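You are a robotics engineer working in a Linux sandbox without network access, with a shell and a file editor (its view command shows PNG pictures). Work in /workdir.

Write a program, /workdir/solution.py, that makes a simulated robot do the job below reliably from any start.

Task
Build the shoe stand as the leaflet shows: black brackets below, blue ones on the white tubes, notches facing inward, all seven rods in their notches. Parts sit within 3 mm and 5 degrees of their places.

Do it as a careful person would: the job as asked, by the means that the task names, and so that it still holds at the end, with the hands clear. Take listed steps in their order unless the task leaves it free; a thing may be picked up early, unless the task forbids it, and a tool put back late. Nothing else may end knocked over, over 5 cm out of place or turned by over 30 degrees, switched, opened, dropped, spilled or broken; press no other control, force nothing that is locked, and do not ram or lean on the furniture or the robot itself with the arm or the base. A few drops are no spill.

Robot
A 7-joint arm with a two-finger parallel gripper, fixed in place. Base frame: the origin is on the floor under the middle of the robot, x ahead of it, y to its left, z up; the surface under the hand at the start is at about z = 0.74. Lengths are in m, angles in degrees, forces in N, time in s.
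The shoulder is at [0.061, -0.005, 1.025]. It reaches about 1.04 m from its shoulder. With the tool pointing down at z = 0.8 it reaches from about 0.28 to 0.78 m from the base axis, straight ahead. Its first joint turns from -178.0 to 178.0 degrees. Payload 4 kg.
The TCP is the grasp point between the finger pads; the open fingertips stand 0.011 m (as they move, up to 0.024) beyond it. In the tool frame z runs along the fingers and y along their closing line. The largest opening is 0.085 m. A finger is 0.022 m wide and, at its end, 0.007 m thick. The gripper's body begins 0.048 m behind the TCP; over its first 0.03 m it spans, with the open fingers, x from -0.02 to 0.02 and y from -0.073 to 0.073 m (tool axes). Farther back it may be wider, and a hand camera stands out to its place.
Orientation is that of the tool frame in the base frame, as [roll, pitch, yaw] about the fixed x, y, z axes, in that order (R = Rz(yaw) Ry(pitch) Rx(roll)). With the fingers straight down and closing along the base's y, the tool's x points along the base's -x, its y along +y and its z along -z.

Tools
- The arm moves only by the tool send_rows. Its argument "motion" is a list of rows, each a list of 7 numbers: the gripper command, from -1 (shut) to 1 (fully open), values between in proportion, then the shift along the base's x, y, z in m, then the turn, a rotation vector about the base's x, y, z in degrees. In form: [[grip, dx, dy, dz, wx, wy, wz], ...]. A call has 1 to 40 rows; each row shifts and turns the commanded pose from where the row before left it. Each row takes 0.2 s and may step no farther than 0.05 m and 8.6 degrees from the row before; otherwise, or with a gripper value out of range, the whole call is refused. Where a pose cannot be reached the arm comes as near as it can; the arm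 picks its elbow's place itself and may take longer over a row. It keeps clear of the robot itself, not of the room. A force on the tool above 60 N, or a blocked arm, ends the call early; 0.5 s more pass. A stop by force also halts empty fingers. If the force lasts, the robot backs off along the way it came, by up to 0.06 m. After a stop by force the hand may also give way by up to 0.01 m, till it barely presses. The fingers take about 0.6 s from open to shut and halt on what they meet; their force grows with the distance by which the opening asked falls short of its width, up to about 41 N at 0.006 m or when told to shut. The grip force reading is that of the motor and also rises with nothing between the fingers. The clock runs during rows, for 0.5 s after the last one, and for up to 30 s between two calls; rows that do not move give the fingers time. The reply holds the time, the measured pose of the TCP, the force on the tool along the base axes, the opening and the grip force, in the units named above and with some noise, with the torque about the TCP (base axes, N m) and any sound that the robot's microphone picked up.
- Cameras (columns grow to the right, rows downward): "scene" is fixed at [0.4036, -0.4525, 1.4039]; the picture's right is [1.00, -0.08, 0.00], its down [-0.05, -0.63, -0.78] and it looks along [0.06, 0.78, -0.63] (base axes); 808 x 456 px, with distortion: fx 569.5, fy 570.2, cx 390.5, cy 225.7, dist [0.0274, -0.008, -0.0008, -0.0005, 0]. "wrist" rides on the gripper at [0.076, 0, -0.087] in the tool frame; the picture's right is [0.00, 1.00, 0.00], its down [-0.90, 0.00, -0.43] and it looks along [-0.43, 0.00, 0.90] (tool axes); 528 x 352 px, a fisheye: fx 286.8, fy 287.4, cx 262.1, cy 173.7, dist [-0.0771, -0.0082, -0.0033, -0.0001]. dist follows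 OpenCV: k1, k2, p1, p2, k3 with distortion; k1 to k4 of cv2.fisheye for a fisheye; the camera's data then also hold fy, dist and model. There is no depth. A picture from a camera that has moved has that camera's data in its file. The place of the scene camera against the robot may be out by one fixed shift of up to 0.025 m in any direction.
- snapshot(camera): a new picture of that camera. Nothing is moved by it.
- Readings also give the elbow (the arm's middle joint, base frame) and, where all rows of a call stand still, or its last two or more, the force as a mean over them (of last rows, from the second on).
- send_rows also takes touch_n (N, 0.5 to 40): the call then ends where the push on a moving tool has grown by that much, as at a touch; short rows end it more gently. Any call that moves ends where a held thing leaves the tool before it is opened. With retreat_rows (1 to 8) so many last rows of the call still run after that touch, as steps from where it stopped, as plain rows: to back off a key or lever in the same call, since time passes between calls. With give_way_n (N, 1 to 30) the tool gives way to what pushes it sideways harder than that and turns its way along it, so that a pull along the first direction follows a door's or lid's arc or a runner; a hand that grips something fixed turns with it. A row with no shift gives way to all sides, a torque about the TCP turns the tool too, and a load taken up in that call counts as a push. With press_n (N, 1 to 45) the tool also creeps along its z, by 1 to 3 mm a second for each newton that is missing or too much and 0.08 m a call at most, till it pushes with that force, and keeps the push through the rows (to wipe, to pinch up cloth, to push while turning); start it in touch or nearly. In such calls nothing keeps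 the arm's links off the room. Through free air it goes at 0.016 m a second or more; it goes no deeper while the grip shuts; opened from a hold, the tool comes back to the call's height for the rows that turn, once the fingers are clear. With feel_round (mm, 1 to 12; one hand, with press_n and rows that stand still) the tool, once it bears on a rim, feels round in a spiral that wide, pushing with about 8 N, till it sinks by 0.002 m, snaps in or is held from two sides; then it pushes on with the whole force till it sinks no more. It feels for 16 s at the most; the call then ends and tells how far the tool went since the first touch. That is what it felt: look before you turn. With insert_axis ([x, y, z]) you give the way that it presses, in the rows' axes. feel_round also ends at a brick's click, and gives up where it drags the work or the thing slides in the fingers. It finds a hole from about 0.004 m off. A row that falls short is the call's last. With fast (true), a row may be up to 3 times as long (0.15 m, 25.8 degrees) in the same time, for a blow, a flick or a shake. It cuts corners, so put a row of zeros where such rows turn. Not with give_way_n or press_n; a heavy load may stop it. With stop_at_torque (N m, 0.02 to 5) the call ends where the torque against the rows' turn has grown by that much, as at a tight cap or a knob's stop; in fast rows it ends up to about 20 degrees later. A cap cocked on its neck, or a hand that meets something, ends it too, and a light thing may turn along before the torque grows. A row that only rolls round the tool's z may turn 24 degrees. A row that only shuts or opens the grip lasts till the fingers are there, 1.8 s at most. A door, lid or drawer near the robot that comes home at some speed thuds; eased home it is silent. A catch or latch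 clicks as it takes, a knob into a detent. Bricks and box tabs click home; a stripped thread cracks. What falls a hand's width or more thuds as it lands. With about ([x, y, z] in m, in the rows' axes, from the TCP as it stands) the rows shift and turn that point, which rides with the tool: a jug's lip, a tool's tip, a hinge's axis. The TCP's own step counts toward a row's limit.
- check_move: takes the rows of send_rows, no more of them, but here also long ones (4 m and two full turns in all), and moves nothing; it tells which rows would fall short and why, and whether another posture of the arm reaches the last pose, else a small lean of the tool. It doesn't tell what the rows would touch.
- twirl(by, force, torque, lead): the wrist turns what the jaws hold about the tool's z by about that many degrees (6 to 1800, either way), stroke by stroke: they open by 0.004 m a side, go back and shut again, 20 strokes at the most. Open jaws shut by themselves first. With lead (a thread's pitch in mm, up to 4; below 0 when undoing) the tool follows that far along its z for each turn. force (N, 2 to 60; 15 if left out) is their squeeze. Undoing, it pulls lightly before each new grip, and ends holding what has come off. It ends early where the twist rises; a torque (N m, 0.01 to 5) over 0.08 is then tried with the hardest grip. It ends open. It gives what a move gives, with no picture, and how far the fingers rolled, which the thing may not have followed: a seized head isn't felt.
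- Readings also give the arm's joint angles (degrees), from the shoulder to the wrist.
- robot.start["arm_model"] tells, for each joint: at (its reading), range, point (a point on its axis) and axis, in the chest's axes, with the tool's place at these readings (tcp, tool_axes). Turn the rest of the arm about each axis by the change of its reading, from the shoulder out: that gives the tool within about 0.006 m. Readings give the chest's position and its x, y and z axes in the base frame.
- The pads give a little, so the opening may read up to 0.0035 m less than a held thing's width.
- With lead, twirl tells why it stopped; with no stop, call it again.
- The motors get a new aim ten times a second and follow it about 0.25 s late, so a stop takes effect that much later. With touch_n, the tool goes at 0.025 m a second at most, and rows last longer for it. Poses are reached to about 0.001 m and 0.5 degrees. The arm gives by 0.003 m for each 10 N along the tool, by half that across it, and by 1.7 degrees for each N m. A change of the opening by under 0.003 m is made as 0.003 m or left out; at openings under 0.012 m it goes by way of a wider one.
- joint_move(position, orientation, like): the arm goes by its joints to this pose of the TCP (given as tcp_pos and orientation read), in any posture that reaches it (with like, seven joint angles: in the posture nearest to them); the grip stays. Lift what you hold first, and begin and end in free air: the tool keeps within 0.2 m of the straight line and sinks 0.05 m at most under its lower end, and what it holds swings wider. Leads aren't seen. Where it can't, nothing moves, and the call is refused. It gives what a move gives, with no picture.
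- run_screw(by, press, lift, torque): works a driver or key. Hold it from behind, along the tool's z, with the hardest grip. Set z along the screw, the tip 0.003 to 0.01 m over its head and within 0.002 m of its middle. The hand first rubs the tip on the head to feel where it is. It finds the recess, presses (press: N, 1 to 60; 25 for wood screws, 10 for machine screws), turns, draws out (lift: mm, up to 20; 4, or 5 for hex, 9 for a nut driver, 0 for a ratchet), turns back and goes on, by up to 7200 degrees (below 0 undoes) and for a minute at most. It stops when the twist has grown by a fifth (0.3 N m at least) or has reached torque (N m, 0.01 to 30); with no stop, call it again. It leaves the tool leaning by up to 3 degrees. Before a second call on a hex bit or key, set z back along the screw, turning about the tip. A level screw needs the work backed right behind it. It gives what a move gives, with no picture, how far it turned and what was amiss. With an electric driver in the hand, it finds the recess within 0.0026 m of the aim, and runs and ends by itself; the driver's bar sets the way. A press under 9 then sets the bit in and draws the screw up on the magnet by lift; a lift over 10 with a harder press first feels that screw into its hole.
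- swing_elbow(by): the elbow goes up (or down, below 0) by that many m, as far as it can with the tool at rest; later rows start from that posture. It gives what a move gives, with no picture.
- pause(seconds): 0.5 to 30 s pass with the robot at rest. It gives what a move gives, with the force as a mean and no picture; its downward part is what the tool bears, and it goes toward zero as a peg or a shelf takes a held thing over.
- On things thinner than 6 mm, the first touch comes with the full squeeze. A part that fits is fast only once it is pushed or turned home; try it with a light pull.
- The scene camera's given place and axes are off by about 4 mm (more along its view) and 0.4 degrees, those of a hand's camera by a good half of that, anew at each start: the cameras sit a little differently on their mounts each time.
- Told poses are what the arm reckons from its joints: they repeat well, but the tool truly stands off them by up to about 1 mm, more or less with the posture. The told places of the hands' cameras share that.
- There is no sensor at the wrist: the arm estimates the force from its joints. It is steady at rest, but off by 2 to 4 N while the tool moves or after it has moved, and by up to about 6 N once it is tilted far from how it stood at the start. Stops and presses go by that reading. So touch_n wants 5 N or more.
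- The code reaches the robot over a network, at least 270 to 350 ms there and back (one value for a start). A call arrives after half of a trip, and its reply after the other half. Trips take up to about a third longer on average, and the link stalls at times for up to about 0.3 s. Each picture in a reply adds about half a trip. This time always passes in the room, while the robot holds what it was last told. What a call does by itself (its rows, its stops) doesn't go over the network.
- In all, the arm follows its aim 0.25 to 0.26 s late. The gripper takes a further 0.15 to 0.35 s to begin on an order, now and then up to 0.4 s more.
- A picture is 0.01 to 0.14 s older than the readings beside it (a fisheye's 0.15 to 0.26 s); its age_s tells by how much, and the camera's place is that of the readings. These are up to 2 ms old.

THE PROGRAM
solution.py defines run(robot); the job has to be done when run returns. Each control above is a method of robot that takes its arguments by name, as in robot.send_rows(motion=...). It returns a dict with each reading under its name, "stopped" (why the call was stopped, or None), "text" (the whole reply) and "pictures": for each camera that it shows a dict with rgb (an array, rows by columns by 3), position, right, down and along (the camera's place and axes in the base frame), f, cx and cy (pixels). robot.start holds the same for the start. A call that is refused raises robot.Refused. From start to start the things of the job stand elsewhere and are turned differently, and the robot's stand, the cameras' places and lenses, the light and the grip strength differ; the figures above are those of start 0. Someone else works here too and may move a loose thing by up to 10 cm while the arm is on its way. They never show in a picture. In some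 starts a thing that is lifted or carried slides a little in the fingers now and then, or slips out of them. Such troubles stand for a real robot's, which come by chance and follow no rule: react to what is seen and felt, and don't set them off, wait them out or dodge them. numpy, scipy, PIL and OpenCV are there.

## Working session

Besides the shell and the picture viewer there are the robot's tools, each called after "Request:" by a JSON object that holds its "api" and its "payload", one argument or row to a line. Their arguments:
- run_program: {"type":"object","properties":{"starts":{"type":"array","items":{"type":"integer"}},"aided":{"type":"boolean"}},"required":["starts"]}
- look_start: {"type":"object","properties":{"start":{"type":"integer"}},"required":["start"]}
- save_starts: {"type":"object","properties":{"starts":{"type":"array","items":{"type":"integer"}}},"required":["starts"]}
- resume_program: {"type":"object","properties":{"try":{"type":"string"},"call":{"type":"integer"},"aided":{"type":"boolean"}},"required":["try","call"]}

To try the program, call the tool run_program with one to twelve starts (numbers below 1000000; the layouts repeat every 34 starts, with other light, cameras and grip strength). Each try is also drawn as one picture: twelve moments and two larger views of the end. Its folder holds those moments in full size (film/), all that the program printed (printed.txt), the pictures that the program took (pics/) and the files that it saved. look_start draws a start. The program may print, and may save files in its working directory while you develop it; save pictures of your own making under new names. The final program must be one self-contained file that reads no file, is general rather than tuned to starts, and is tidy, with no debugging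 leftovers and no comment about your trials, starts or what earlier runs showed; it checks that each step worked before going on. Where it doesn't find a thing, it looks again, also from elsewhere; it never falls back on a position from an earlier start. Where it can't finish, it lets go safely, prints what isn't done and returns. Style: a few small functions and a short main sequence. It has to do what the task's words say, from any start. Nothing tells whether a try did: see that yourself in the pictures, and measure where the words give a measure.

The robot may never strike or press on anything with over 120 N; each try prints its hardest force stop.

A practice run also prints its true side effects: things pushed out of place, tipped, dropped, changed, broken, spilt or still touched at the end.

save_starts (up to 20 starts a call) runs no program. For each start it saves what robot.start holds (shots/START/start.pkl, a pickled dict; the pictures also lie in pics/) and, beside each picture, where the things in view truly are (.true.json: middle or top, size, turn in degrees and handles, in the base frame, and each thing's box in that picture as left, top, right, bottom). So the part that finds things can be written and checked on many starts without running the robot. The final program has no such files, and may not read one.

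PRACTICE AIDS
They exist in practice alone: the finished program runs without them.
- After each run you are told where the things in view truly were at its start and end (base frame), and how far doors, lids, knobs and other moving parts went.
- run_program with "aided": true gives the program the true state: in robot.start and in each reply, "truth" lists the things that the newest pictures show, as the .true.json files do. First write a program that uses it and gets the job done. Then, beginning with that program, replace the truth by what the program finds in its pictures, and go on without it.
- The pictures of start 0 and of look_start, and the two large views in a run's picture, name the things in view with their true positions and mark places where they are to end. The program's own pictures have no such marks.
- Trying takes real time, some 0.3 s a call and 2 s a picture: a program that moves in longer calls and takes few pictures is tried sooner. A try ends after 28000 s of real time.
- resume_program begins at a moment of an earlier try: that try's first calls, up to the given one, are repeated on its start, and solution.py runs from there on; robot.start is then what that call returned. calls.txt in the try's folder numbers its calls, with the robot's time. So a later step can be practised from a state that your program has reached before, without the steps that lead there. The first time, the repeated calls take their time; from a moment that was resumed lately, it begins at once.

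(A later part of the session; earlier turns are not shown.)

View /workdir/runs/003_start12/pics/000_scene.png

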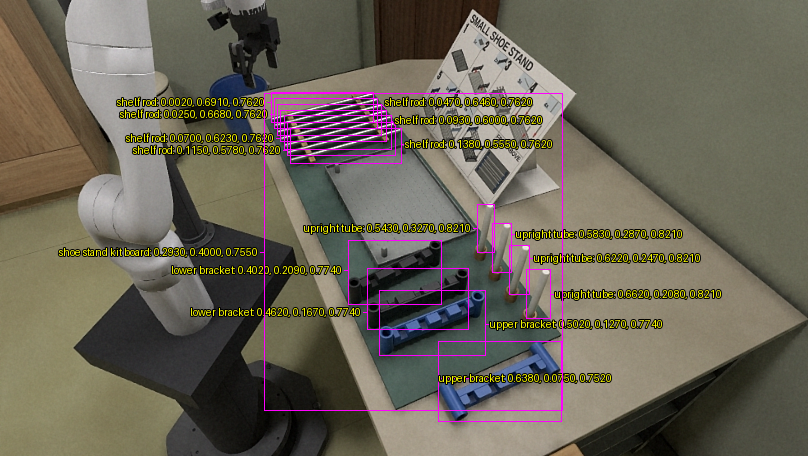

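View /workdir/v/wr0.png

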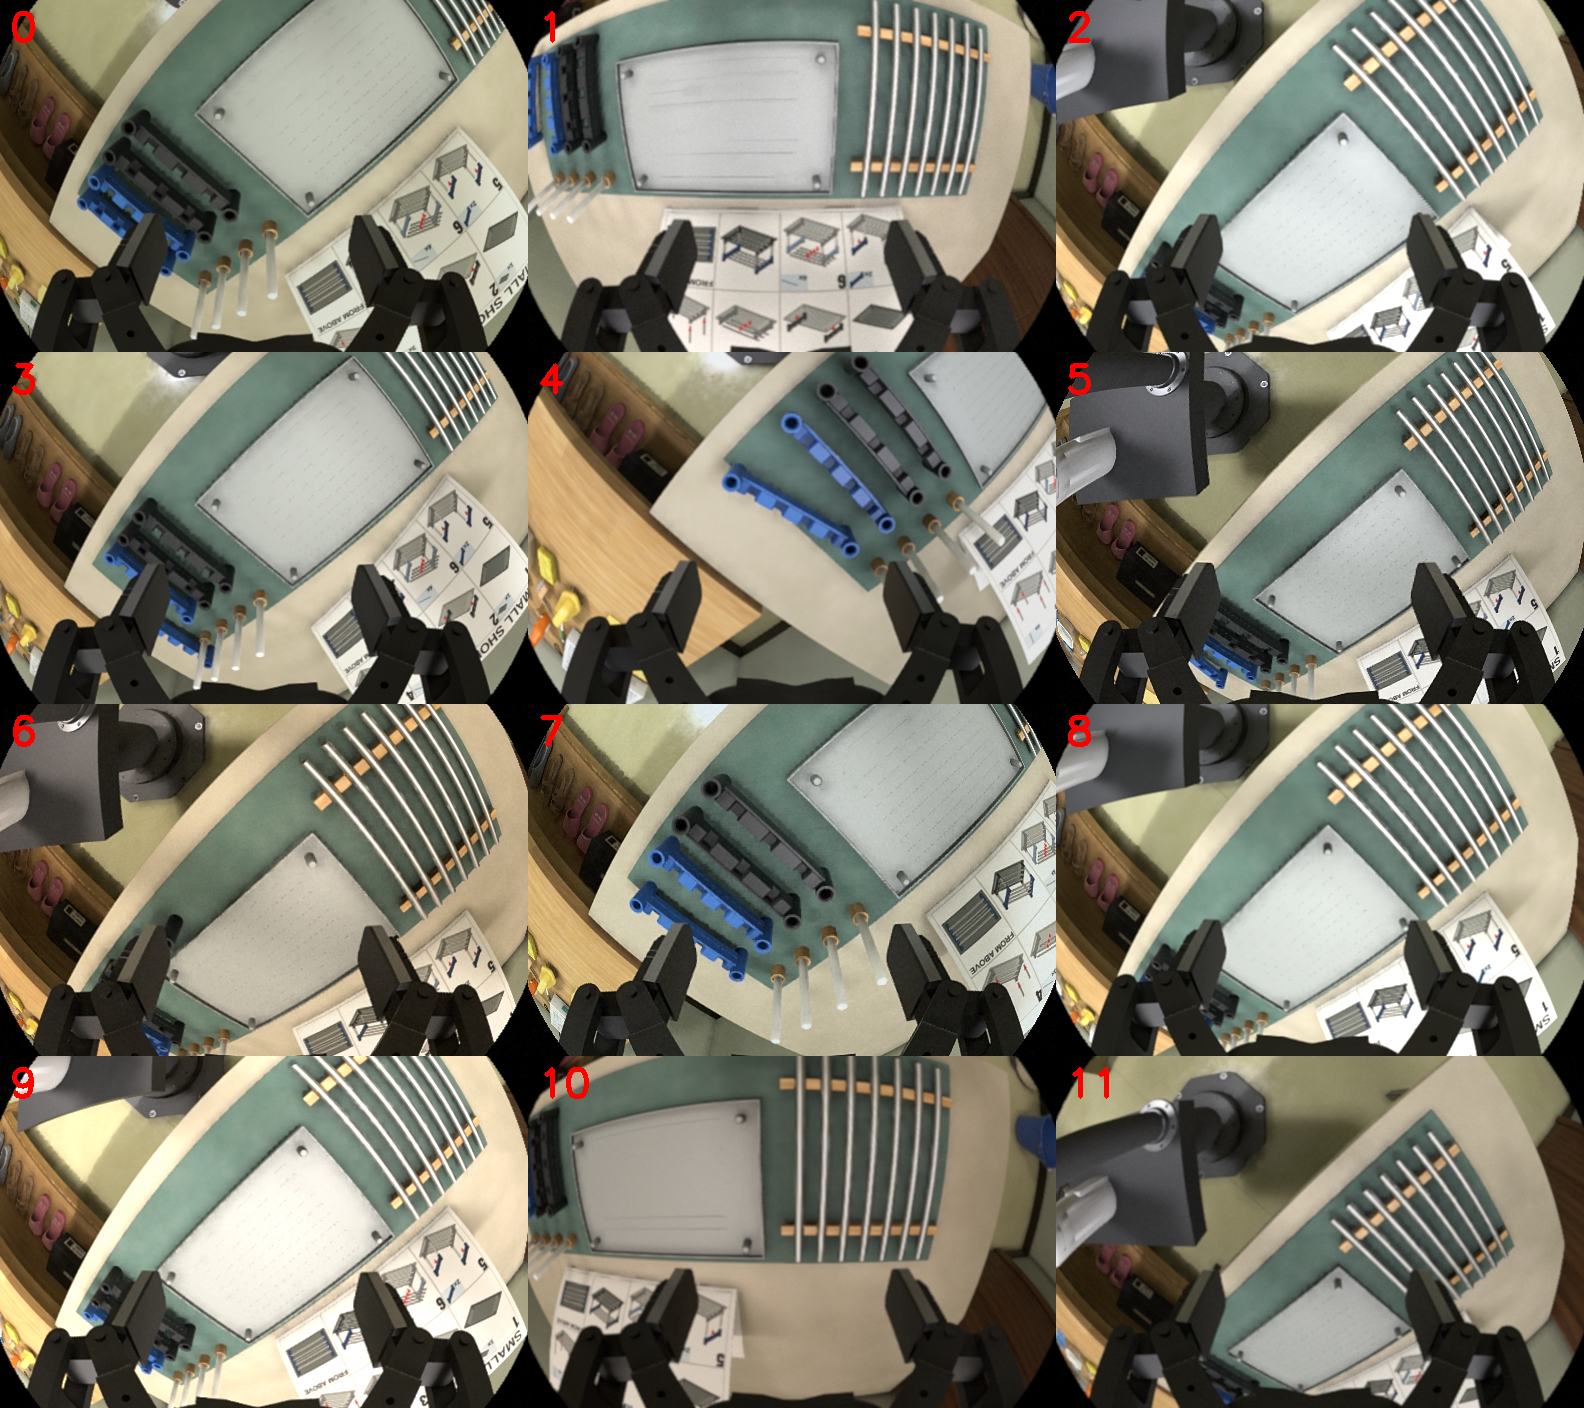

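```bash
cd /workdir; mkdir -p dev; cat > dev/base.py <<'E'
import pickle, time
import numpy as np, cv2
from scipy.spatial.transform import Rotation as Rot

def rz(a): return Rot.from_euler('z', a, degrees=True).as_matrix()
DOWN = np.diag([-1.0, 1.0, -1.0])
class Arm:
    def __init__(s, robot):
        s.r = robot; s.last = robot.start; s.grip = 1.0
        s.p = np.array(robot.start['tcp_pos']); s.R = Rot.from_euler('xyz', robot.start['orientation'], degrees=True).as_matrix()
        s.log = []
    def meas(s):
        return np.array(s.last['tcp_pos']), Rot.from_euler('xyz', s.last['orientation'], degrees=True).as_matrix()
    def rows(s, p, R, step=0.04, astep=8.0, grip=None):
        g = s.grip if grip is None else grip
        d = np.array(p) - s.p; w = Rot.from_matrix(R @ s.R.T).as_rotvec(degrees=True)
        n = int(max(1, np.ceil(np.linalg.norm(d) / step), np.ceil(np.linalg.norm(w) / astep)))
        return [[g, *(d / n), *(w / n)]] * n
    def go(s, p, R=None, step=0.04, grip=None, still=0, **kw):
        R = s.R if R is None else R
        if grip is not None: s.grip = grip
        rows = s.rows(p, R, step) + [[s.grip, 0, 0, 0, 0, 0, 0]] * still
        for i in range(0, len(rows), 40):
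            s.last = s.r.send_rows(motion=[[float(x) for x in r] for r in rows[i:i + 40]], **kw)
            if s.last['stopped']: break
        s.p, s.R = np.array(p, float), R
        if s.last['stopped']:
            s.p, s.R = s.meas()
        return s.last
    def snap(s, name, cam='wrist'):
        r = s.r.snapshot(camera=cam)
        s.log.append((name, r)); return r
    def save(s): pickle.dump(s.log, open('log.pkl', 'wb'))
def board(truth):
    tubes = np.array([x['centre'] for x in truth if x['name'] == 'upright tube'])
    rods = np.array([x['centre'] for x in truth if x['name'] == 'shelf rod'])
    yaw = [x['yaw'] for x in truth if x['name'] == 'upright tube'][0]
    B = rz(yaw)
    o = ((tubes.mean(0) - B @ [0.312, 0.125, 0]) * 4 + (rods.mean(0) - B @ [-0.316, 0, 0]) * 7) / 11; o[2] = 0
    return o, B
E
cat dev/base.py > solution.py; cat >> solution.py <<'E'
def run(robot):
    a = Arm(robot)
    tr = robot.start['truth']
    print(type(tr), tr if not isinstance(tr, list) else tr[:2])
    o, B = board(tr if isinstance(tr, list) else tr['things'])
    W = lambda u, v, z: o + B @ [u, v, z]
    CAM = np.array([0.076, 0, -0.087])
    def view(name, target, dist, az, pitch):
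        # az: direction of looking in the board frame; pitch: camera angle off straight down
        R = B @ rz(az) @ Rot.from_euler('y', -(pitch - 25.5), degrees=True).as_matrix() @ DOWN
        along = R @ [-0.43, 0, 0.903]
        p = target - along * dist - R @ CAM
        hi = max(p[2], a.p[2], 0.97)
        a.go([a.p[0], a.p[1], hi]); 
        r = a.go([p[0], p[1], hi], R)
        r = a.go(p, R, still=2)
        print(name, r['text'], list(r['pictures']))
        print(np.round(p, 4))
        a.snap(name)
    view('over', W(0, 0, 0.75), 0.45, 90, 10)
    a.snap('scene', 'scene')
    view('brk_top', W(0.31, -0.045, 0.8), 0.22, 90, 0)
    view('b0_top', W(0.228, -0.045, 0.8), 0.15, 0, 0)
    view('b0_side', W(0.228, -0.045, 0.78), 0.17, 0, 45)
    view('b1_top', W(0.284, -0.045, 0.8), 0.15, 0, 10)
    view('b3_top', W(0.396, -0.045, 0.8), 0.15, 0, 0)
    view('b2_side', W(0.34, -0.045, 0.79), 0.17, 0, 35)
    view('b0_end', W(0.228, -0.134, 0.8), 0.15, 90, 15)
    view('b3_end', W(0.396, -0.134, 0.8), 0.15, 90, 15)
    view('b3_side', W(0.396, -0.045, 0.78), 0.18, 180, 45)
    view('tubes', W(0.3, 0.125, 0.86), 0.22, 90, 45)
    view('peg', W(0.147, -0.054, 0.76), 0.17, 90, 40)
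    view('pan', W(0, 0.035, 0.76), 0.27, 90, 5)
    view('leaf', W(0, 0.26, 0.86), 0.28, 90, 55)
    view('rods', W(-0.316, 0, 0.76), 0.25, 90, 5)
    view('rods2', W(-0.25, -0.12, 0.76), 0.17, 90, 40)
    a.save()
E
```

```text
(no output)
```

Request:
{"api": "run_program", "payload": {
  "starts": [14],
  "aided": true
}}

```text
start 14: the program ran to its end; ended at 106 s after 65 calls; force stops 0; side effects: none; picture: runs/004_start14/film.png
truly, at the start (base frame, m): lower bracket middle [0.395, -0.153, 0.774], turned -90.0 degrees; lower bracket middle [0.395, -0.209, 0.774], turned 90.0 degrees; shelf rod middle [0.44, 0.295, 0.762], turned 0.0 degrees; shelf rod middle [0.44, 0.327, 0.762], turned 0.0 degrees; shelf rod middle [0.44, 0.359, 0.762], turned 0.0 degrees; upright tube middle [0.565, -0.153, 0.821], turned -90.0 degrees; upright tube middle [0.565, -0.209, 0.821], turned -90.0 degrees; upright tube middle [0.565, -0.265, 0.821], turned -90.0 degrees; upright tube middle [0.565, -0.321, 0.821], turned -90.0 degrees; upper bracket middle [0.395, -0.265, 0.774], turned -90.0 degrees; upper bracket middle [0.395, -0.321, 0.774], turned 90.0 degrees; shelf rod middle [0.44, 0.391, 0.762], turned 0.0 degrees; shelf rod middle [0.44, 0.423, 0.762], turned 0.0 degrees; shelf rod middle [0.44, 0.455, 0.762], turned 0.0 degrees; shelf rod middle [0.44, 0.487, 0.762], turned 0.0 degrees; base pan middle [0.475, 0.075, 0.76], turned -90.0 degrees
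truly, at the end (base frame, m): lower bracket middle [0.395, -0.153, 0.774], turned -90.0 degrees; lower bracket middle [0.395, -0.209, 0.774], turned 90.0 degrees; shelf rod middle [0.44, 0.295, 0.762], turned 0.0 degrees; shelf rod middle [0.44, 0.327, 0.762], turned 0.0 degrees; shelf rod middle [0.44, 0.359, 0.762], turned 0.0 degrees; upright tube middle [0.565, -0.153, 0.821], turned -90.0 degrees; upright tube middle [0.565, -0.209, 0.821], turned -90.0 degrees; upright tube middle [0.565, -0.265, 0.821], turned -90.0 degrees; upright tube middle [0.565, -0.321, 0.821], turned -90.0 degrees; upper bracket middle [0.395, -0.265, 0.774], turned -90.0 degrees; upper bracket middle [0.395, -0.321, 0.774], turned 90.0 degrees; shelf rod middle [0.44, 0.391, 0.762], turned 0.0 degrees; shelf rod middle [0.44, 0.423, 0.762], turned 0.0 degrees; shelf rod middle [0.44, 0.455, 0.762], turned 0.0 degrees; shelf rod middle [0.44, 0.487, 0.762], turned 0.0 degrees; base pan middle [0.475, 0.075, 0.76], turned -90.0 degrees
m can: row 4 (row 4: joint 3, 4 at its end (1 is at the shoulder); short by 0.023 m and 0.0 degrees)
joints allow a turn about the tool's z of: [50.0, -360.0]
chest position: [-0.0001, 0.0001, 1.0248]
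chest axes: [[1.0, 0.0, 0.0], [0.0, 1.0, 0.0], [0.0, 0.0, 1.0]] []
[ 0.3722 -0.072   0.8251]
pan time_s: 89.1
tcp_pos: [0.3994, 0.008, 0.9443]
orientation: [179.8, 10.7, -179.8]
ft_force: [0.4, -1.9, -1.3]
mean force: [0.33, -1.91, -1.76]
wrist_torque: [0.08, 0.03, 0.07]
width: 0.0853
grasp_force: 0.2
joint angles: [169.6, -4.6, 172.8, 124.0, -0.4, 40.7, -176.3]
elbow: [0.0959, 0.0119, 1.4439]
joints allow a turn about the tool's z of: [0.0, -360.0]
chest position: [-0.0001, 0.0001, 1.0248]
chest axes: [[1.0, 0.0, 0.0], [0.0, 1.0, 0.0], [0.0, 0.0, 1.0]] []
[0.4924 0.075  0.9209]
leaf time_s: 94.6
tcp_pos: [0.4576, 0.0082, 1.0064]
orientation: [-179.9, 43.6, -179.8]
ft_force: [-1.9, -0.6, -1.1]
mean force: [-1.95, -0.66, -1.08]
wrist_torque: [-0.04, -0.48, 0.04]
width: 0.0853
grasp_force: 0.0
joint angles: [170.8, 6.9, 176.4, 139.3, -45.5, 5.9, -130.7]
elbow: [0.013, 0.026, 1.4419]
joints allow a turn about the tool's z of: [70.0, -320.0]
chest position: [-0.0001, 0.0001, 1.0248]
chest axes: [[1.0, 0.0, 0.0], [0.0, 1.0, 0.0], [0.0, 0.0, 1.0]] []
[0.5797 0.075  0.9825]
rods time_s: 100.5
tcp_pos: [0.4505, 0.0272, 0.9418]
orientation: [-179.6, 40.5, -179.9]
ft_force: [-1.3, -1.2, -1.5]
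wrist_torque: [-0.11, -0.39, 0.24]
width: 0.0853
grasp_force: 0.1
joint angles: [172.8, -3.3, 171.2, 145.2, -10.8, -9.0, -170.1]
elbow: [0.085, 0.0149, 1.445]
out of reach, approached as far as the arm can: row 3 (row 3: joint 1, 3, 4 at its end (1 is at the shoulder); short by 0.016 m and 0.0 degrees)
joints allow a turn about the tool's z of: [10.0, 0.0]
chest position: [-0.0001, 0.0001, 1.0248]
chest axes: [[1.0, 0.0, 0.0], [0.0, 1.0, 0.0], [0.0, 0.0, 1.0]] []
[0.4591 0.391  0.901 ]
rods2 time_s: 105.3
tcp_pos: [0.4502, 0.0268, 0.9413]
orientation: [-179.7, 40.4, -179.9]
ft_force: [-1.5, -1.0, -0.6]
wrist_torque: [0.06, -0.46, 0.19]
width: 0.0853
grasp_force: 0.0
joint angles: [171.6, -3.3, 170.0, 145.3, -10.8, -9.1, -170.1]
elbow: [0.0859, 0.0138, 1.445]
out of reach, approached as far as the arm can: row 2 (row 2: joint 4 at its end (1 is at the shoulder); short by 0.009 m and 0.0 degrees)
joints allow a turn about the tool's z of: [20.0, -20.0]
chest position: [-0.0001, 0.0001, 1.0248]
chest axes: [[1.0, 0.0, 0.0], [0.0, 1.0, 0.0], [0.0, 0.0, 1.0]] []
[0.3062 0.325  0.8251]
```

```bash
cd /workdir; ls runs/004_start14 runs/004_start14/pics; cat runs/004_start14/calls.txt | head -70; grep -v chest runs/004_start14/printed.txt | grep -E "time_s|tcp_pos|joint|reach|^\[|orient" | head -100
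```

```text
runs/004_start14:
calls.txt
film
film.png
log.pkl
pics
printed.txt
solution.py

runs/004_start14/pics:
000_scene.json
000_scene.png
000_wrist.json
000_wrist.png
005_wrist.json
005_wrist.png
006_scene.json
006_scene.png
011_wrist.json
011_wrist.png
016_wrist.json
016_wrist.png
021_wrist.json
021_wrist.png
026_wrist.json
026_wrist.png
031_wrist.json
031_wrist.png
036_wrist.json
036_wrist.png
041_wrist.json
041_wrist.png
046_wrist.json
046_wrist.png
051_wrist.json
051_wrist.png
056_wrist.json
056_wrist.png
061_wrist.json
061_wrist.png
066_wrist.json
066_wrist.png
071_wrist.json
071_wrist.png
076_wrist.json
076_wrist.png
080_wrist.json
080_wrist.png
1 1.3 s send_rows
2 3.9 s send_rows
3 5.4 s send_rows
4 5.7 s snapshot
5 6.3 s snapshot
6 7.5 s send_rows
7 10.6 s send_rows
8 13.6 s send_rows
9 14.0 s snapshot
10 15.5 s send_rows
11 18.8 s send_rows
12 20.9 s send_rows
13 21.2 s snapshot
14 23.2 s send_rows
15 25.2 s send_rows
16 27.2 s send_rows
17 27.6 s snapshot
18 29.5 s send_rows
19 31.3 s send_rows
20 33.4 s send_rows
21 33.7 s snapshot
22 35.7 s send_rows
23 36.9 s send_rows
24 38.9 s send_rows
25 39.3 s snapshot
26 41.2 s send_rows
27 43.0 s send_rows
28 44.9 s send_rows
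29 45.2 s snapshot
30 46.8 s send_rows
31 50.1 s send_rows
32 52.2 s send_rows
33 52.5 s snapshot
34 54.3 s send_rows
35 56.3 s send_rows
36 58.4 s send_rows
37 58.7 s snapshot
38 60.6 s send_rows
39 63.9 s send_rows
40 65.7 s send_rows
41 66.0 s snapshot
42 67.8 s send_rows
43 71.2 s send_rows
44 72.6 s send_rows
45 72.9 s snapshot
46 74.1 s send_rows
47 76.1 s send_rows
48 82.1 s send_rows
49 82.5 s snapshot
50 85.2 s send_rows
51 86.8 s send_rows
52 89.1 s send_rows
53 89.4 s snapshot
54 90.8 s send_rows
55 93.2 s send_rows
56 94.6 s send_rows
57 94.9 s snapshot
58 96.1 s send_rows
59 98.0 s send_rows
60 100.5 s send_rows
61 100.9 s snapshot
62 102.6 s send_rows
63 103.7 s send_rows
64 105.3 s send_rows
65 105.7 s snapshot
over time_s: 5.4
tcp_pos: [0.4121, 0.0747, 1.0893]
orientation: [180.0, -15.4, 179.9]
joint angles: [40.0, 20.7, 45.2, 80.2, -13.4, 100.4, -175.4]
joints allow a turn about the tool's z of: [0.0, -360.0]
[0.4121 0.075  1.0891]
brk_top time_s: 13.6
tcp_pos: [0.4272, -0.2357, 0.9093]
orientation: [180.0, -25.4, -179.9]
joint angles: [-1.9, 46.6, 44.6, 78.9, -14.2, 85.1, -134.6]
joints allow a turn about the tool's z of: [80.0, -360.0]
[ 0.4263 -0.235   0.9088]
b0_top time_s: 20.9
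tcp_pos: [0.3954, -0.1855, 0.8388]
orientation: [180.0, -25.4, 90.2]
joint angles: [-0.9, 65.2, 81.6, 103.3, -63.0, 101.9, -170.1]
joints allow a turn about the tool's z of: [10.0, -360.0]
[ 0.395  -0.1842  0.8388]
b0_side time_s: 27.2
tcp_pos: [0.3957, -0.1347, 0.8434]
orientation: [179.9, 19.4, 89.9]
joint angles: [31.5, 103.4, 134.7, 126.0, -75.1, 114.3, -175.4]
joints allow a turn about the tool's z of: [0.0, -360.0]
[ 0.395  -0.1335  0.8437]
b1_top time_s: 33.4
tcp_pos: [0.3954, -0.2341, 0.8434]
orientation: [-179.9, -15.3, 90.1]
joint angles: [0.6, 69.7, 91.3, 102.5, -66.6, 101.8, -168.0]
joints allow a turn about the tool's z of: [10.0, -360.0]
[ 0.395  -0.233   0.8436]
b3_top time_s: 38.9
tcp_pos: [0.3942, -0.3058, 0.8383]
orientation: [179.7, -21.3, 90.1]
joint angles: [-14.6, 68.9, 81.6, 87.4, -65.3, 104.2, -170.6]
joints allow a turn about the tool's z of: [10.0, -360.0]
[ 0.395  -0.3522  0.8388]
b2_side time_s: 44.9
tcp_pos: [0.3941, -0.2108, 0.8553]
orientation: [179.9, 13.6, 90.0]
joint angles: [26.2, 77.7, 109.4, 120.7, -71.3, 86.4, -171.7]
joints allow a turn about the tool's z of: [0.0, -360.0]
[ 0.395  -0.2569  0.8561]
b0_end time_s: 52.2
tcp_pos: [0.3254, -0.1055, 0.8448]
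orientation: [179.8, -6.5, -179.7]
joint angles: [34.7, 53.0, 90.6, 128.4, -52.2, 69.0, -94.3]
joints allow a turn about the tool's z of: [100.0, -360.0]
[ 0.3261 -0.153   0.8455]
b3_end time_s: 58.4
tcp_pos: [0.3253, -0.2736, 0.8452]
orientation: [179.8, -6.5, -179.7]
joint angles: [3.6, 51.8, 77.9, 112.5, -49.5, 66.6, -84.8]
joints allow a turn about the tool's z of: [110.0, -360.0]
[ 0.3261 -0.321   0.8455]
b3_side time_s: 65.7
tcp_pos: [0.394, -0.3003, 0.8496]
orientation: [179.9, 23.6, -90.0]
joint angles: [-27.0, 50.5, 45.5, 85.2, -42.4, 84.4, -7.6]
joints allow a turn about the tool's z of: [180.0, -270.0]
[ 0.395  -0.3475  0.8507]
tubes time_s: 72.6
tcp_pos: [0.5093, -0.1782, 0.9582]
orientation: [180.0, 23.6, -179.6]
joint angles: [23.2, 31.6, 76.5, 111.8, -60.3, 58.0, -99.5]
joints allow a turn about the tool's z of: [80.0, -360.0]
[ 0.5102 -0.225   0.959 ]
peg time_s: 82.1
tcp_pos: [0.3723, -0.0253, 0.8481]
orientation: [179.8, 18.5, -179.7]
joint angles: [161.3, -13.6, 174.2, 145.0, -41.7, 4.7, -125.4]
out of reach, approached as far as the arm can: row 4 (row 4: joint 3, 4 at its end (1 is at the shoulder); short by 0.023 m and 0.0 degrees)
joints allow a turn about the tool's z of: [50.0, -360.0]
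[ 0.3722 -0.072   0.8251]
pan time_s: 89.1
tcp_pos: [0.3994, 0.008, 0.9443]
orientation: [179.8, 10.7, -179.8]
joint angles: [169.6, -4.6, 172.8, 124.0, -0.4, 40.7, -176.3]
joints allow a turn about the tool's z of: [0.0, -360.0]
[0.4924 0.075  0.9209]
leaf time_s: 94.6
tcp_pos: [0.4576, 0.0082, 1.0064]
orientation: [-179.9, 43.6, -179.8]
joint angles: [170.8, 6.9, 176.4, 139.3, -45.5, 5.9, -130.7]
joints allow a turn about the tool's z of: [70.0, -320.0]
[0.5797 0.075  0.9825]
rods time_s: 100.5
tcp_pos: [0.4505, 0.0272, 0.9418]
orientation: [-179.6, 40.5, -179.9]
joint angles: [172.8, -3.3, 171.2, 145.2, -10.8, -9.0, -170.1]
out of reach, approached as far as the arm can: row 3 (row 3: joint 1, 3, 4 at its end (1 is at the shoulder); short by 0.016 m and 0.0 degrees)
joints allow a turn about the tool's z of: [10.0, 0.0]
[0.4591 0.391  0.901 ]
rods2 time_s: 105.3
tcp_pos: [0.4502, 0.0268, 0.9413]
orientation: [-179.7, 40.4, -179.9]
joint angles: [171.6, -3.3, 170.0, 145.3, -10.8, -9.1, -170.1]
out of reach, approached as far as the arm can: row 2 (row 2: joint 4 at its end (1 is at the shoulder); short by 0.009 m and 0.0 degrees)
joints allow a turn about the tool's z of: [20.0, -20.0]
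[0.3062 0.325  0.8251]
```

View /workdir/runs/004_start14/film.png

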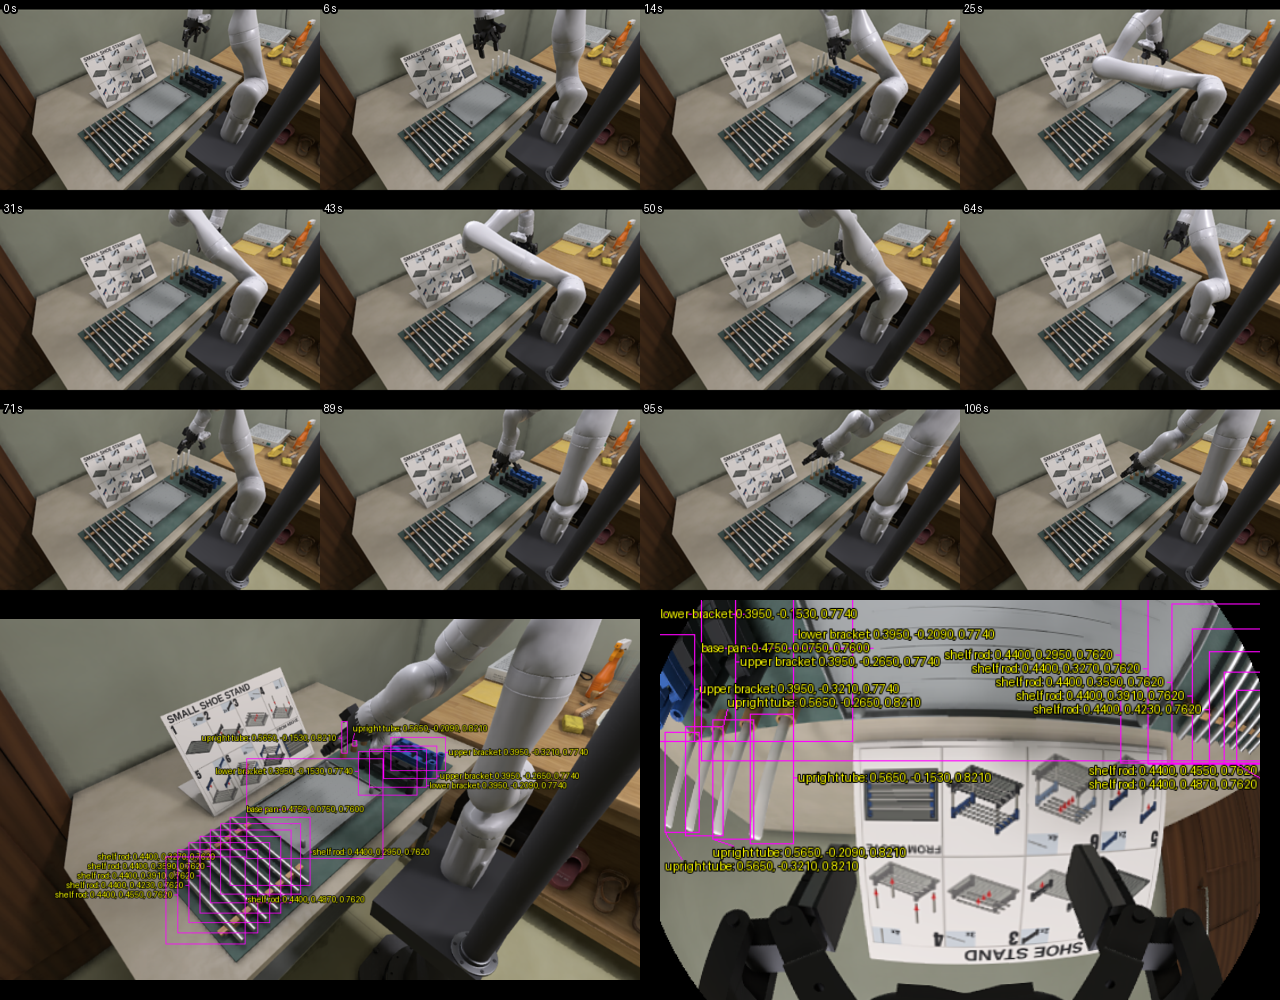

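```bash
cd /workdir; cat > dev/show.py <<'E'
import pickle,sys,cv2,numpy as np
log=pickle.load(open(sys.argv[1],'rb'))
names=sys.argv[3:]
ims=[]
for n,r in log:
    if n in names:
        im=list(r['pictures'].values())[0]['rgb'][:,:,::-1]
        im=(255*(im/255.)**0.7).astype(np.uint8)
        im=cv2.resize(im,(950,634),interpolation=cv2.INTER_CUBIC); cv2.putText(im,n,(10,30),0,1,(0,0,255),2); ims.append(im)
if len(ims)%2: ims.append(ims[0]*0)
cv2.imwrite(sys.argv[2],np.vstack([np.hstack(ims[i:i+2]) for i in range(0,len(ims),2)]))
E
python3 dev/show.py runs/004_start14/log.pkl v/a.png brk_top b0_top b0_side b3_top;python3 dev/show.py runs/004_start14/log.pkl v/b.png b2_side b0_end b3_side tubes
```

```text
(no output)
```

View /workdir/v/a.png

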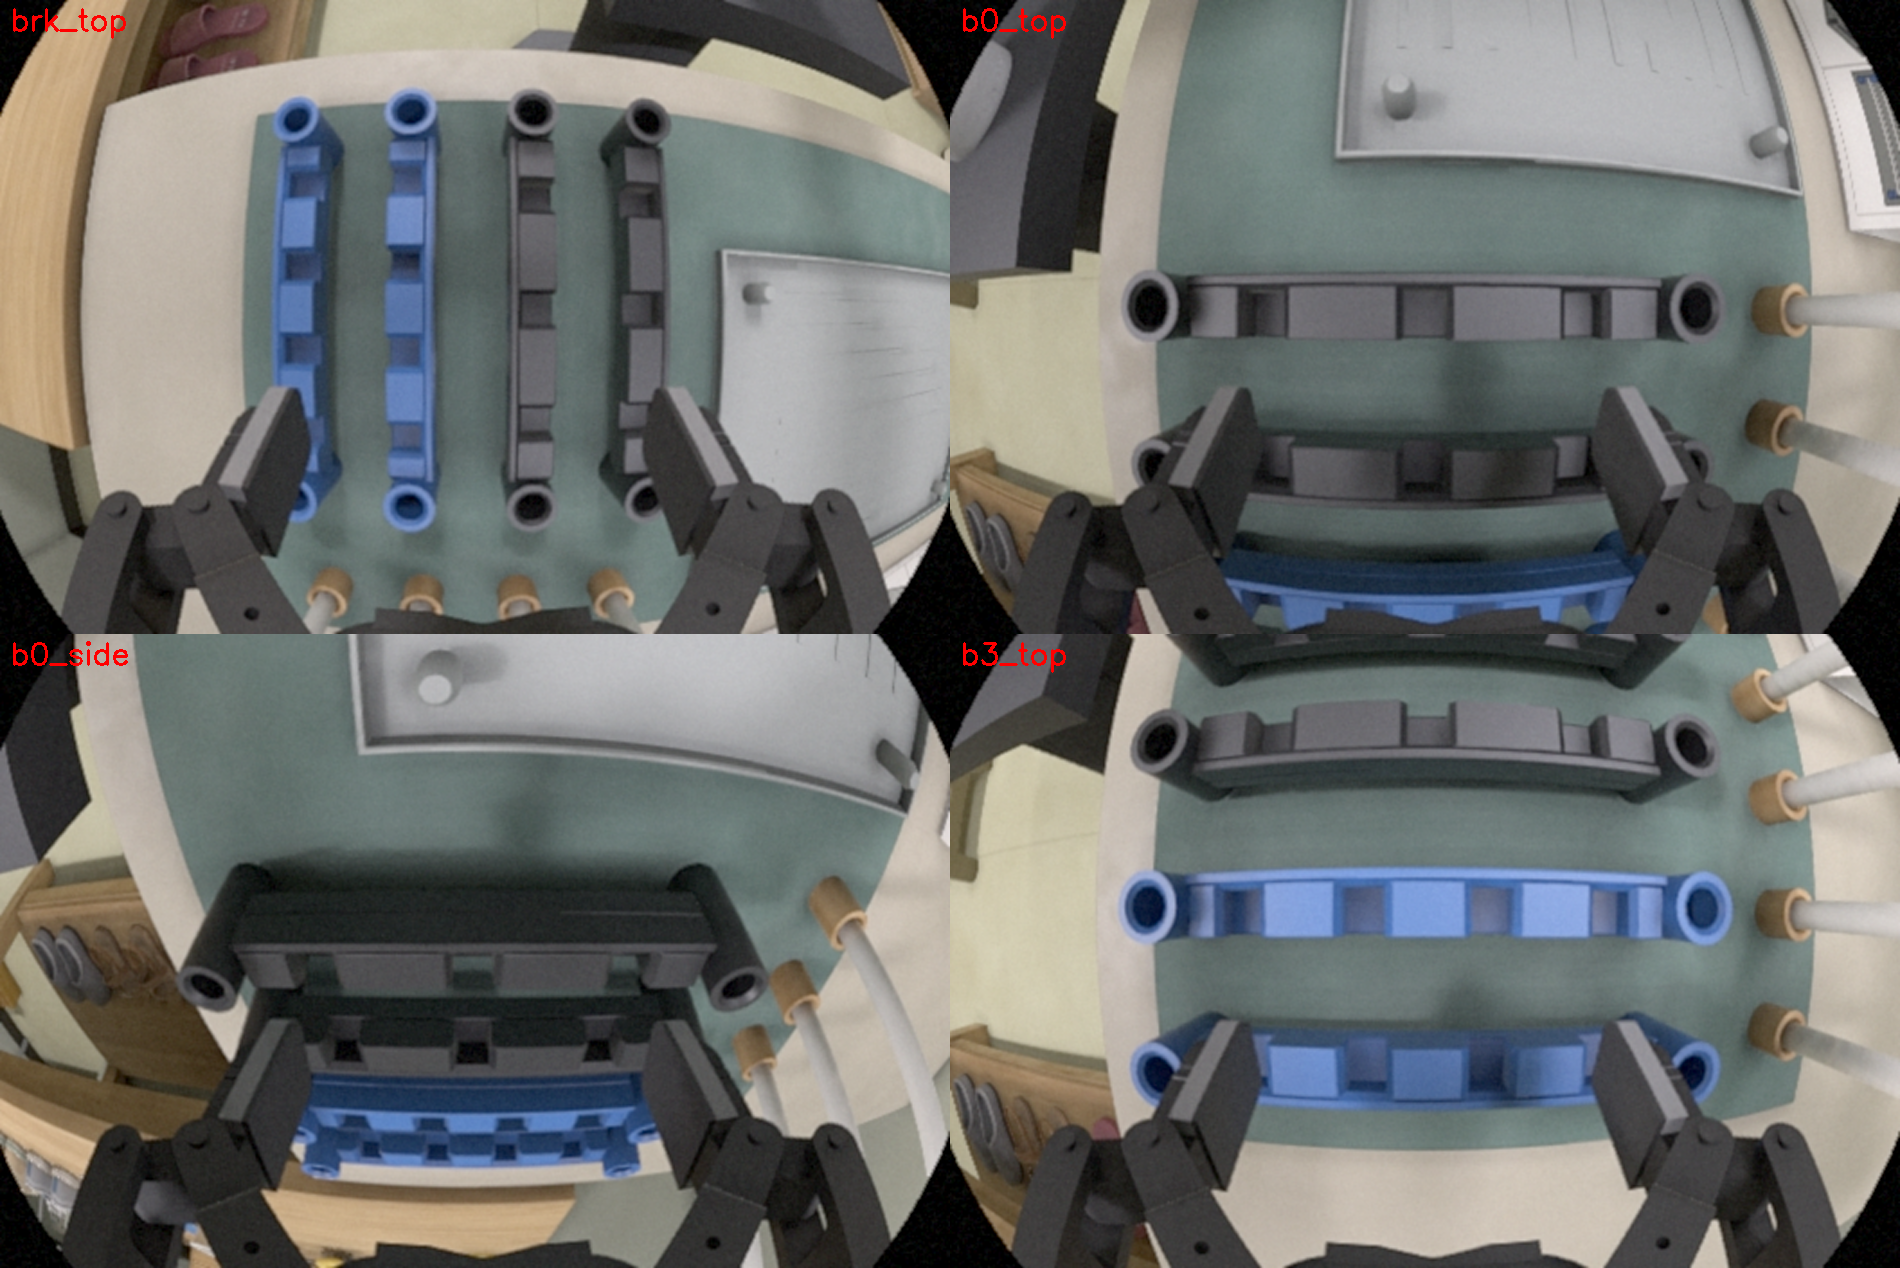

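View /workdir/v/b.png

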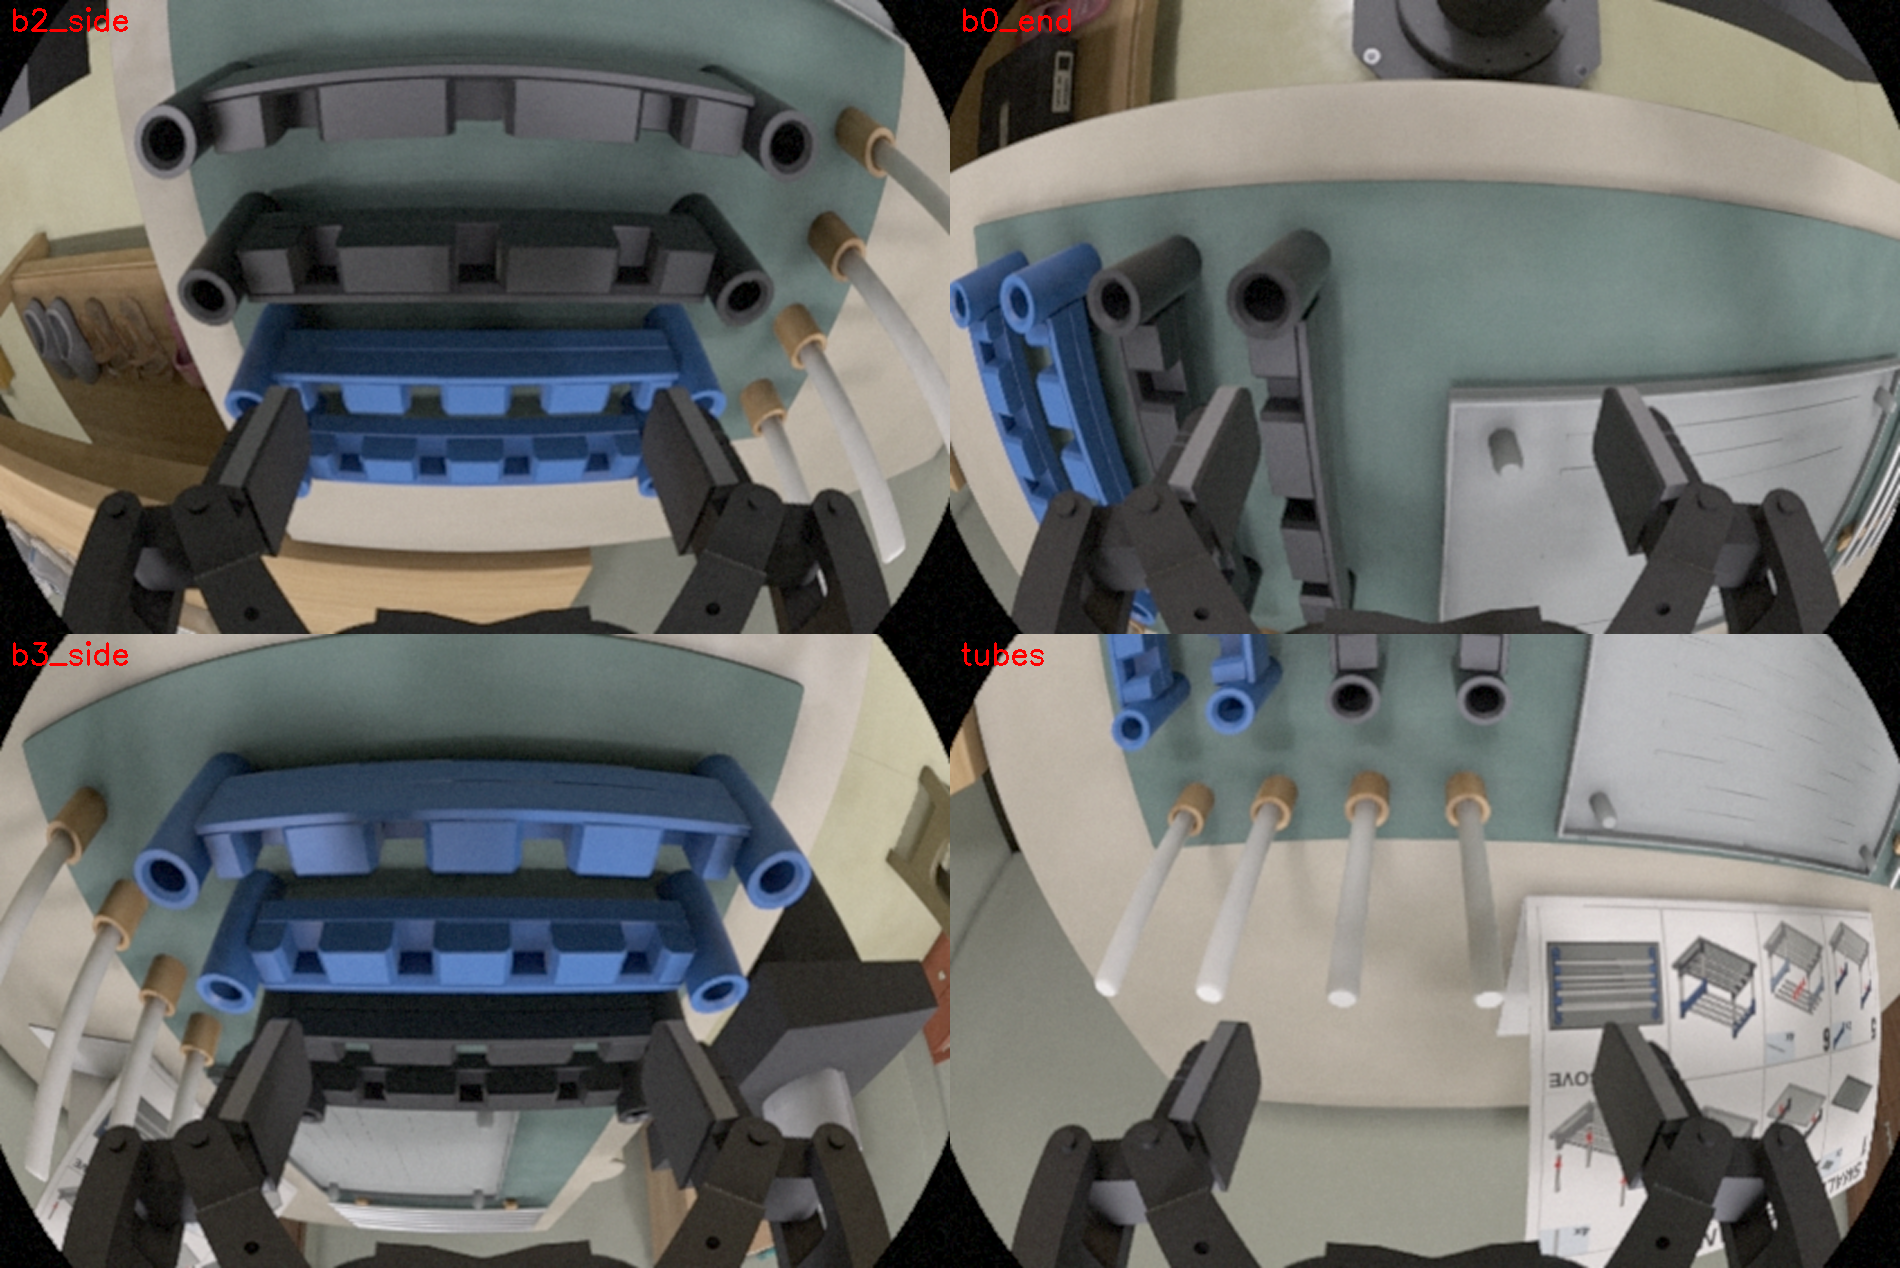

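```bash
cd /workdir; cat > dev/cam.py <<'E'
import numpy as np, cv2
def project(pic, P):
    P = np.asarray(P, float)
    Q = (P - pic['position']) @ np.array([pic['right'], pic['down'], pic['along']]).T
    x, y, z = Q[..., 0], Q[..., 1], Q[..., 2]
    k = pic['dist']
    if pic['model'] == 'fisheye':
        r = np.hypot(x, y) + 1e-12; t = np.arctan2(r, z); t2 = t * t
        s = t * (1 + t2 * (k[0] + t2 * (k[1] + t2 * (k[2] + t2 * k[3])))) / r
        a, b = x * s, y * s
    else:
        x, y = x / z, y / z; r2 = x * x + y * y
        s = 1 + r2 * (k[0] + r2 * (k[1] + r2 * k[4]))
        a = x * s + 2 * k[2] * x * y + k[3] * (r2 + 2 * x * x); b = y * s + k[2] * (r2 + 2 * y * y) + 2 * k[3] * x * y
    return np.stack([pic['f'] * a + pic['cx'], pic['fy'] * b + pic['cy']], -1)
def ortho(pic, o, ex, ey, xr, yr, res, grid=0.01, gam=0.6):
    xs = np.arange(xr[0], xr[1], res); ys = np.arange(yr[1], yr[0], -res)
    P = np.array(o) + xs[None, :, None] * np.array(ex) + ys[:, None, None] * np.array(ey)
    uv = project(pic, P).astype(np.float32)
    im = cv2.remap(np.ascontiguousarray(pic['rgb'][:, :, ::-1]), uv[..., 0], uv[..., 1], cv2.INTER_CUBIC)
    im = (255 * (im / 255.) ** gam).astype(np.uint8)
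    if grid:
        for x in np.arange(np.ceil(xr[0] / grid), xr[1] / grid):
            for y in np.arange(np.ceil(yr[0] / grid), yr[1] / grid):
                c = (int(round((x * grid - xr[0]) / res)), int(round((yr[1] - y * grid) / res)))
                cv2.circle(im, c, 3 if x == 0 or y == 0 else 1, (0, 0, 255), -1)
    return im
E
cat > tmp4.py <<'E'
import sys; sys.path.insert(0,'dev')
from cam import *; import pickle
L={n:list(r['pictures'].values())[0] for n,r in pickle.load(open('runs/004_start14/log.pkl','rb'))}
r=0.000125
ims=[ortho(L['b0_top'],[0.395,-0.153,0.802],[1,0,0],[0,1,0],(-.11,.11),(-.02,.02),r),
ortho(L['b0_top'],[0.395,-0.153,0.794],[1,0,0],[0,1,0],(-.11,.11),(-.02,.02),r),
ortho(L['b3_top'],[0.395,-0.265,0.802],[1,0,0],[0,1,0],(-.11,.11),(-.02,.02),r),
ortho(L['b3_top'],[0.395,-0.265,0.794],[1,0,0],[0,1,0],(-.11,.11),(-.02,.02),r)]
cv2.imwrite('v/a.png',np.vstack(ims))
r=0.000125
ims=[ortho(L['b2_side'],[0.395,-0.209+0.011,0.774],[1,0,0],[0,0,1],(-.11,.11),(-.03,.03),r),
ortho(L['b3_side'],[0.395,-0.265-0.011,0.774],[1,0,0],[0,0,1],(-.11,.11),(-.03,.03),r),
ortho(L['b3_side'],[0.395,-0.321-0.011,0.774],[1,0,0],[0,0,1],(-.11,.11),(-.03,.03),r)]
cv2.imwrite('v/b.png',np.vstack(ims))
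E
python3 tmp4.py
```

```text
(no output)
```

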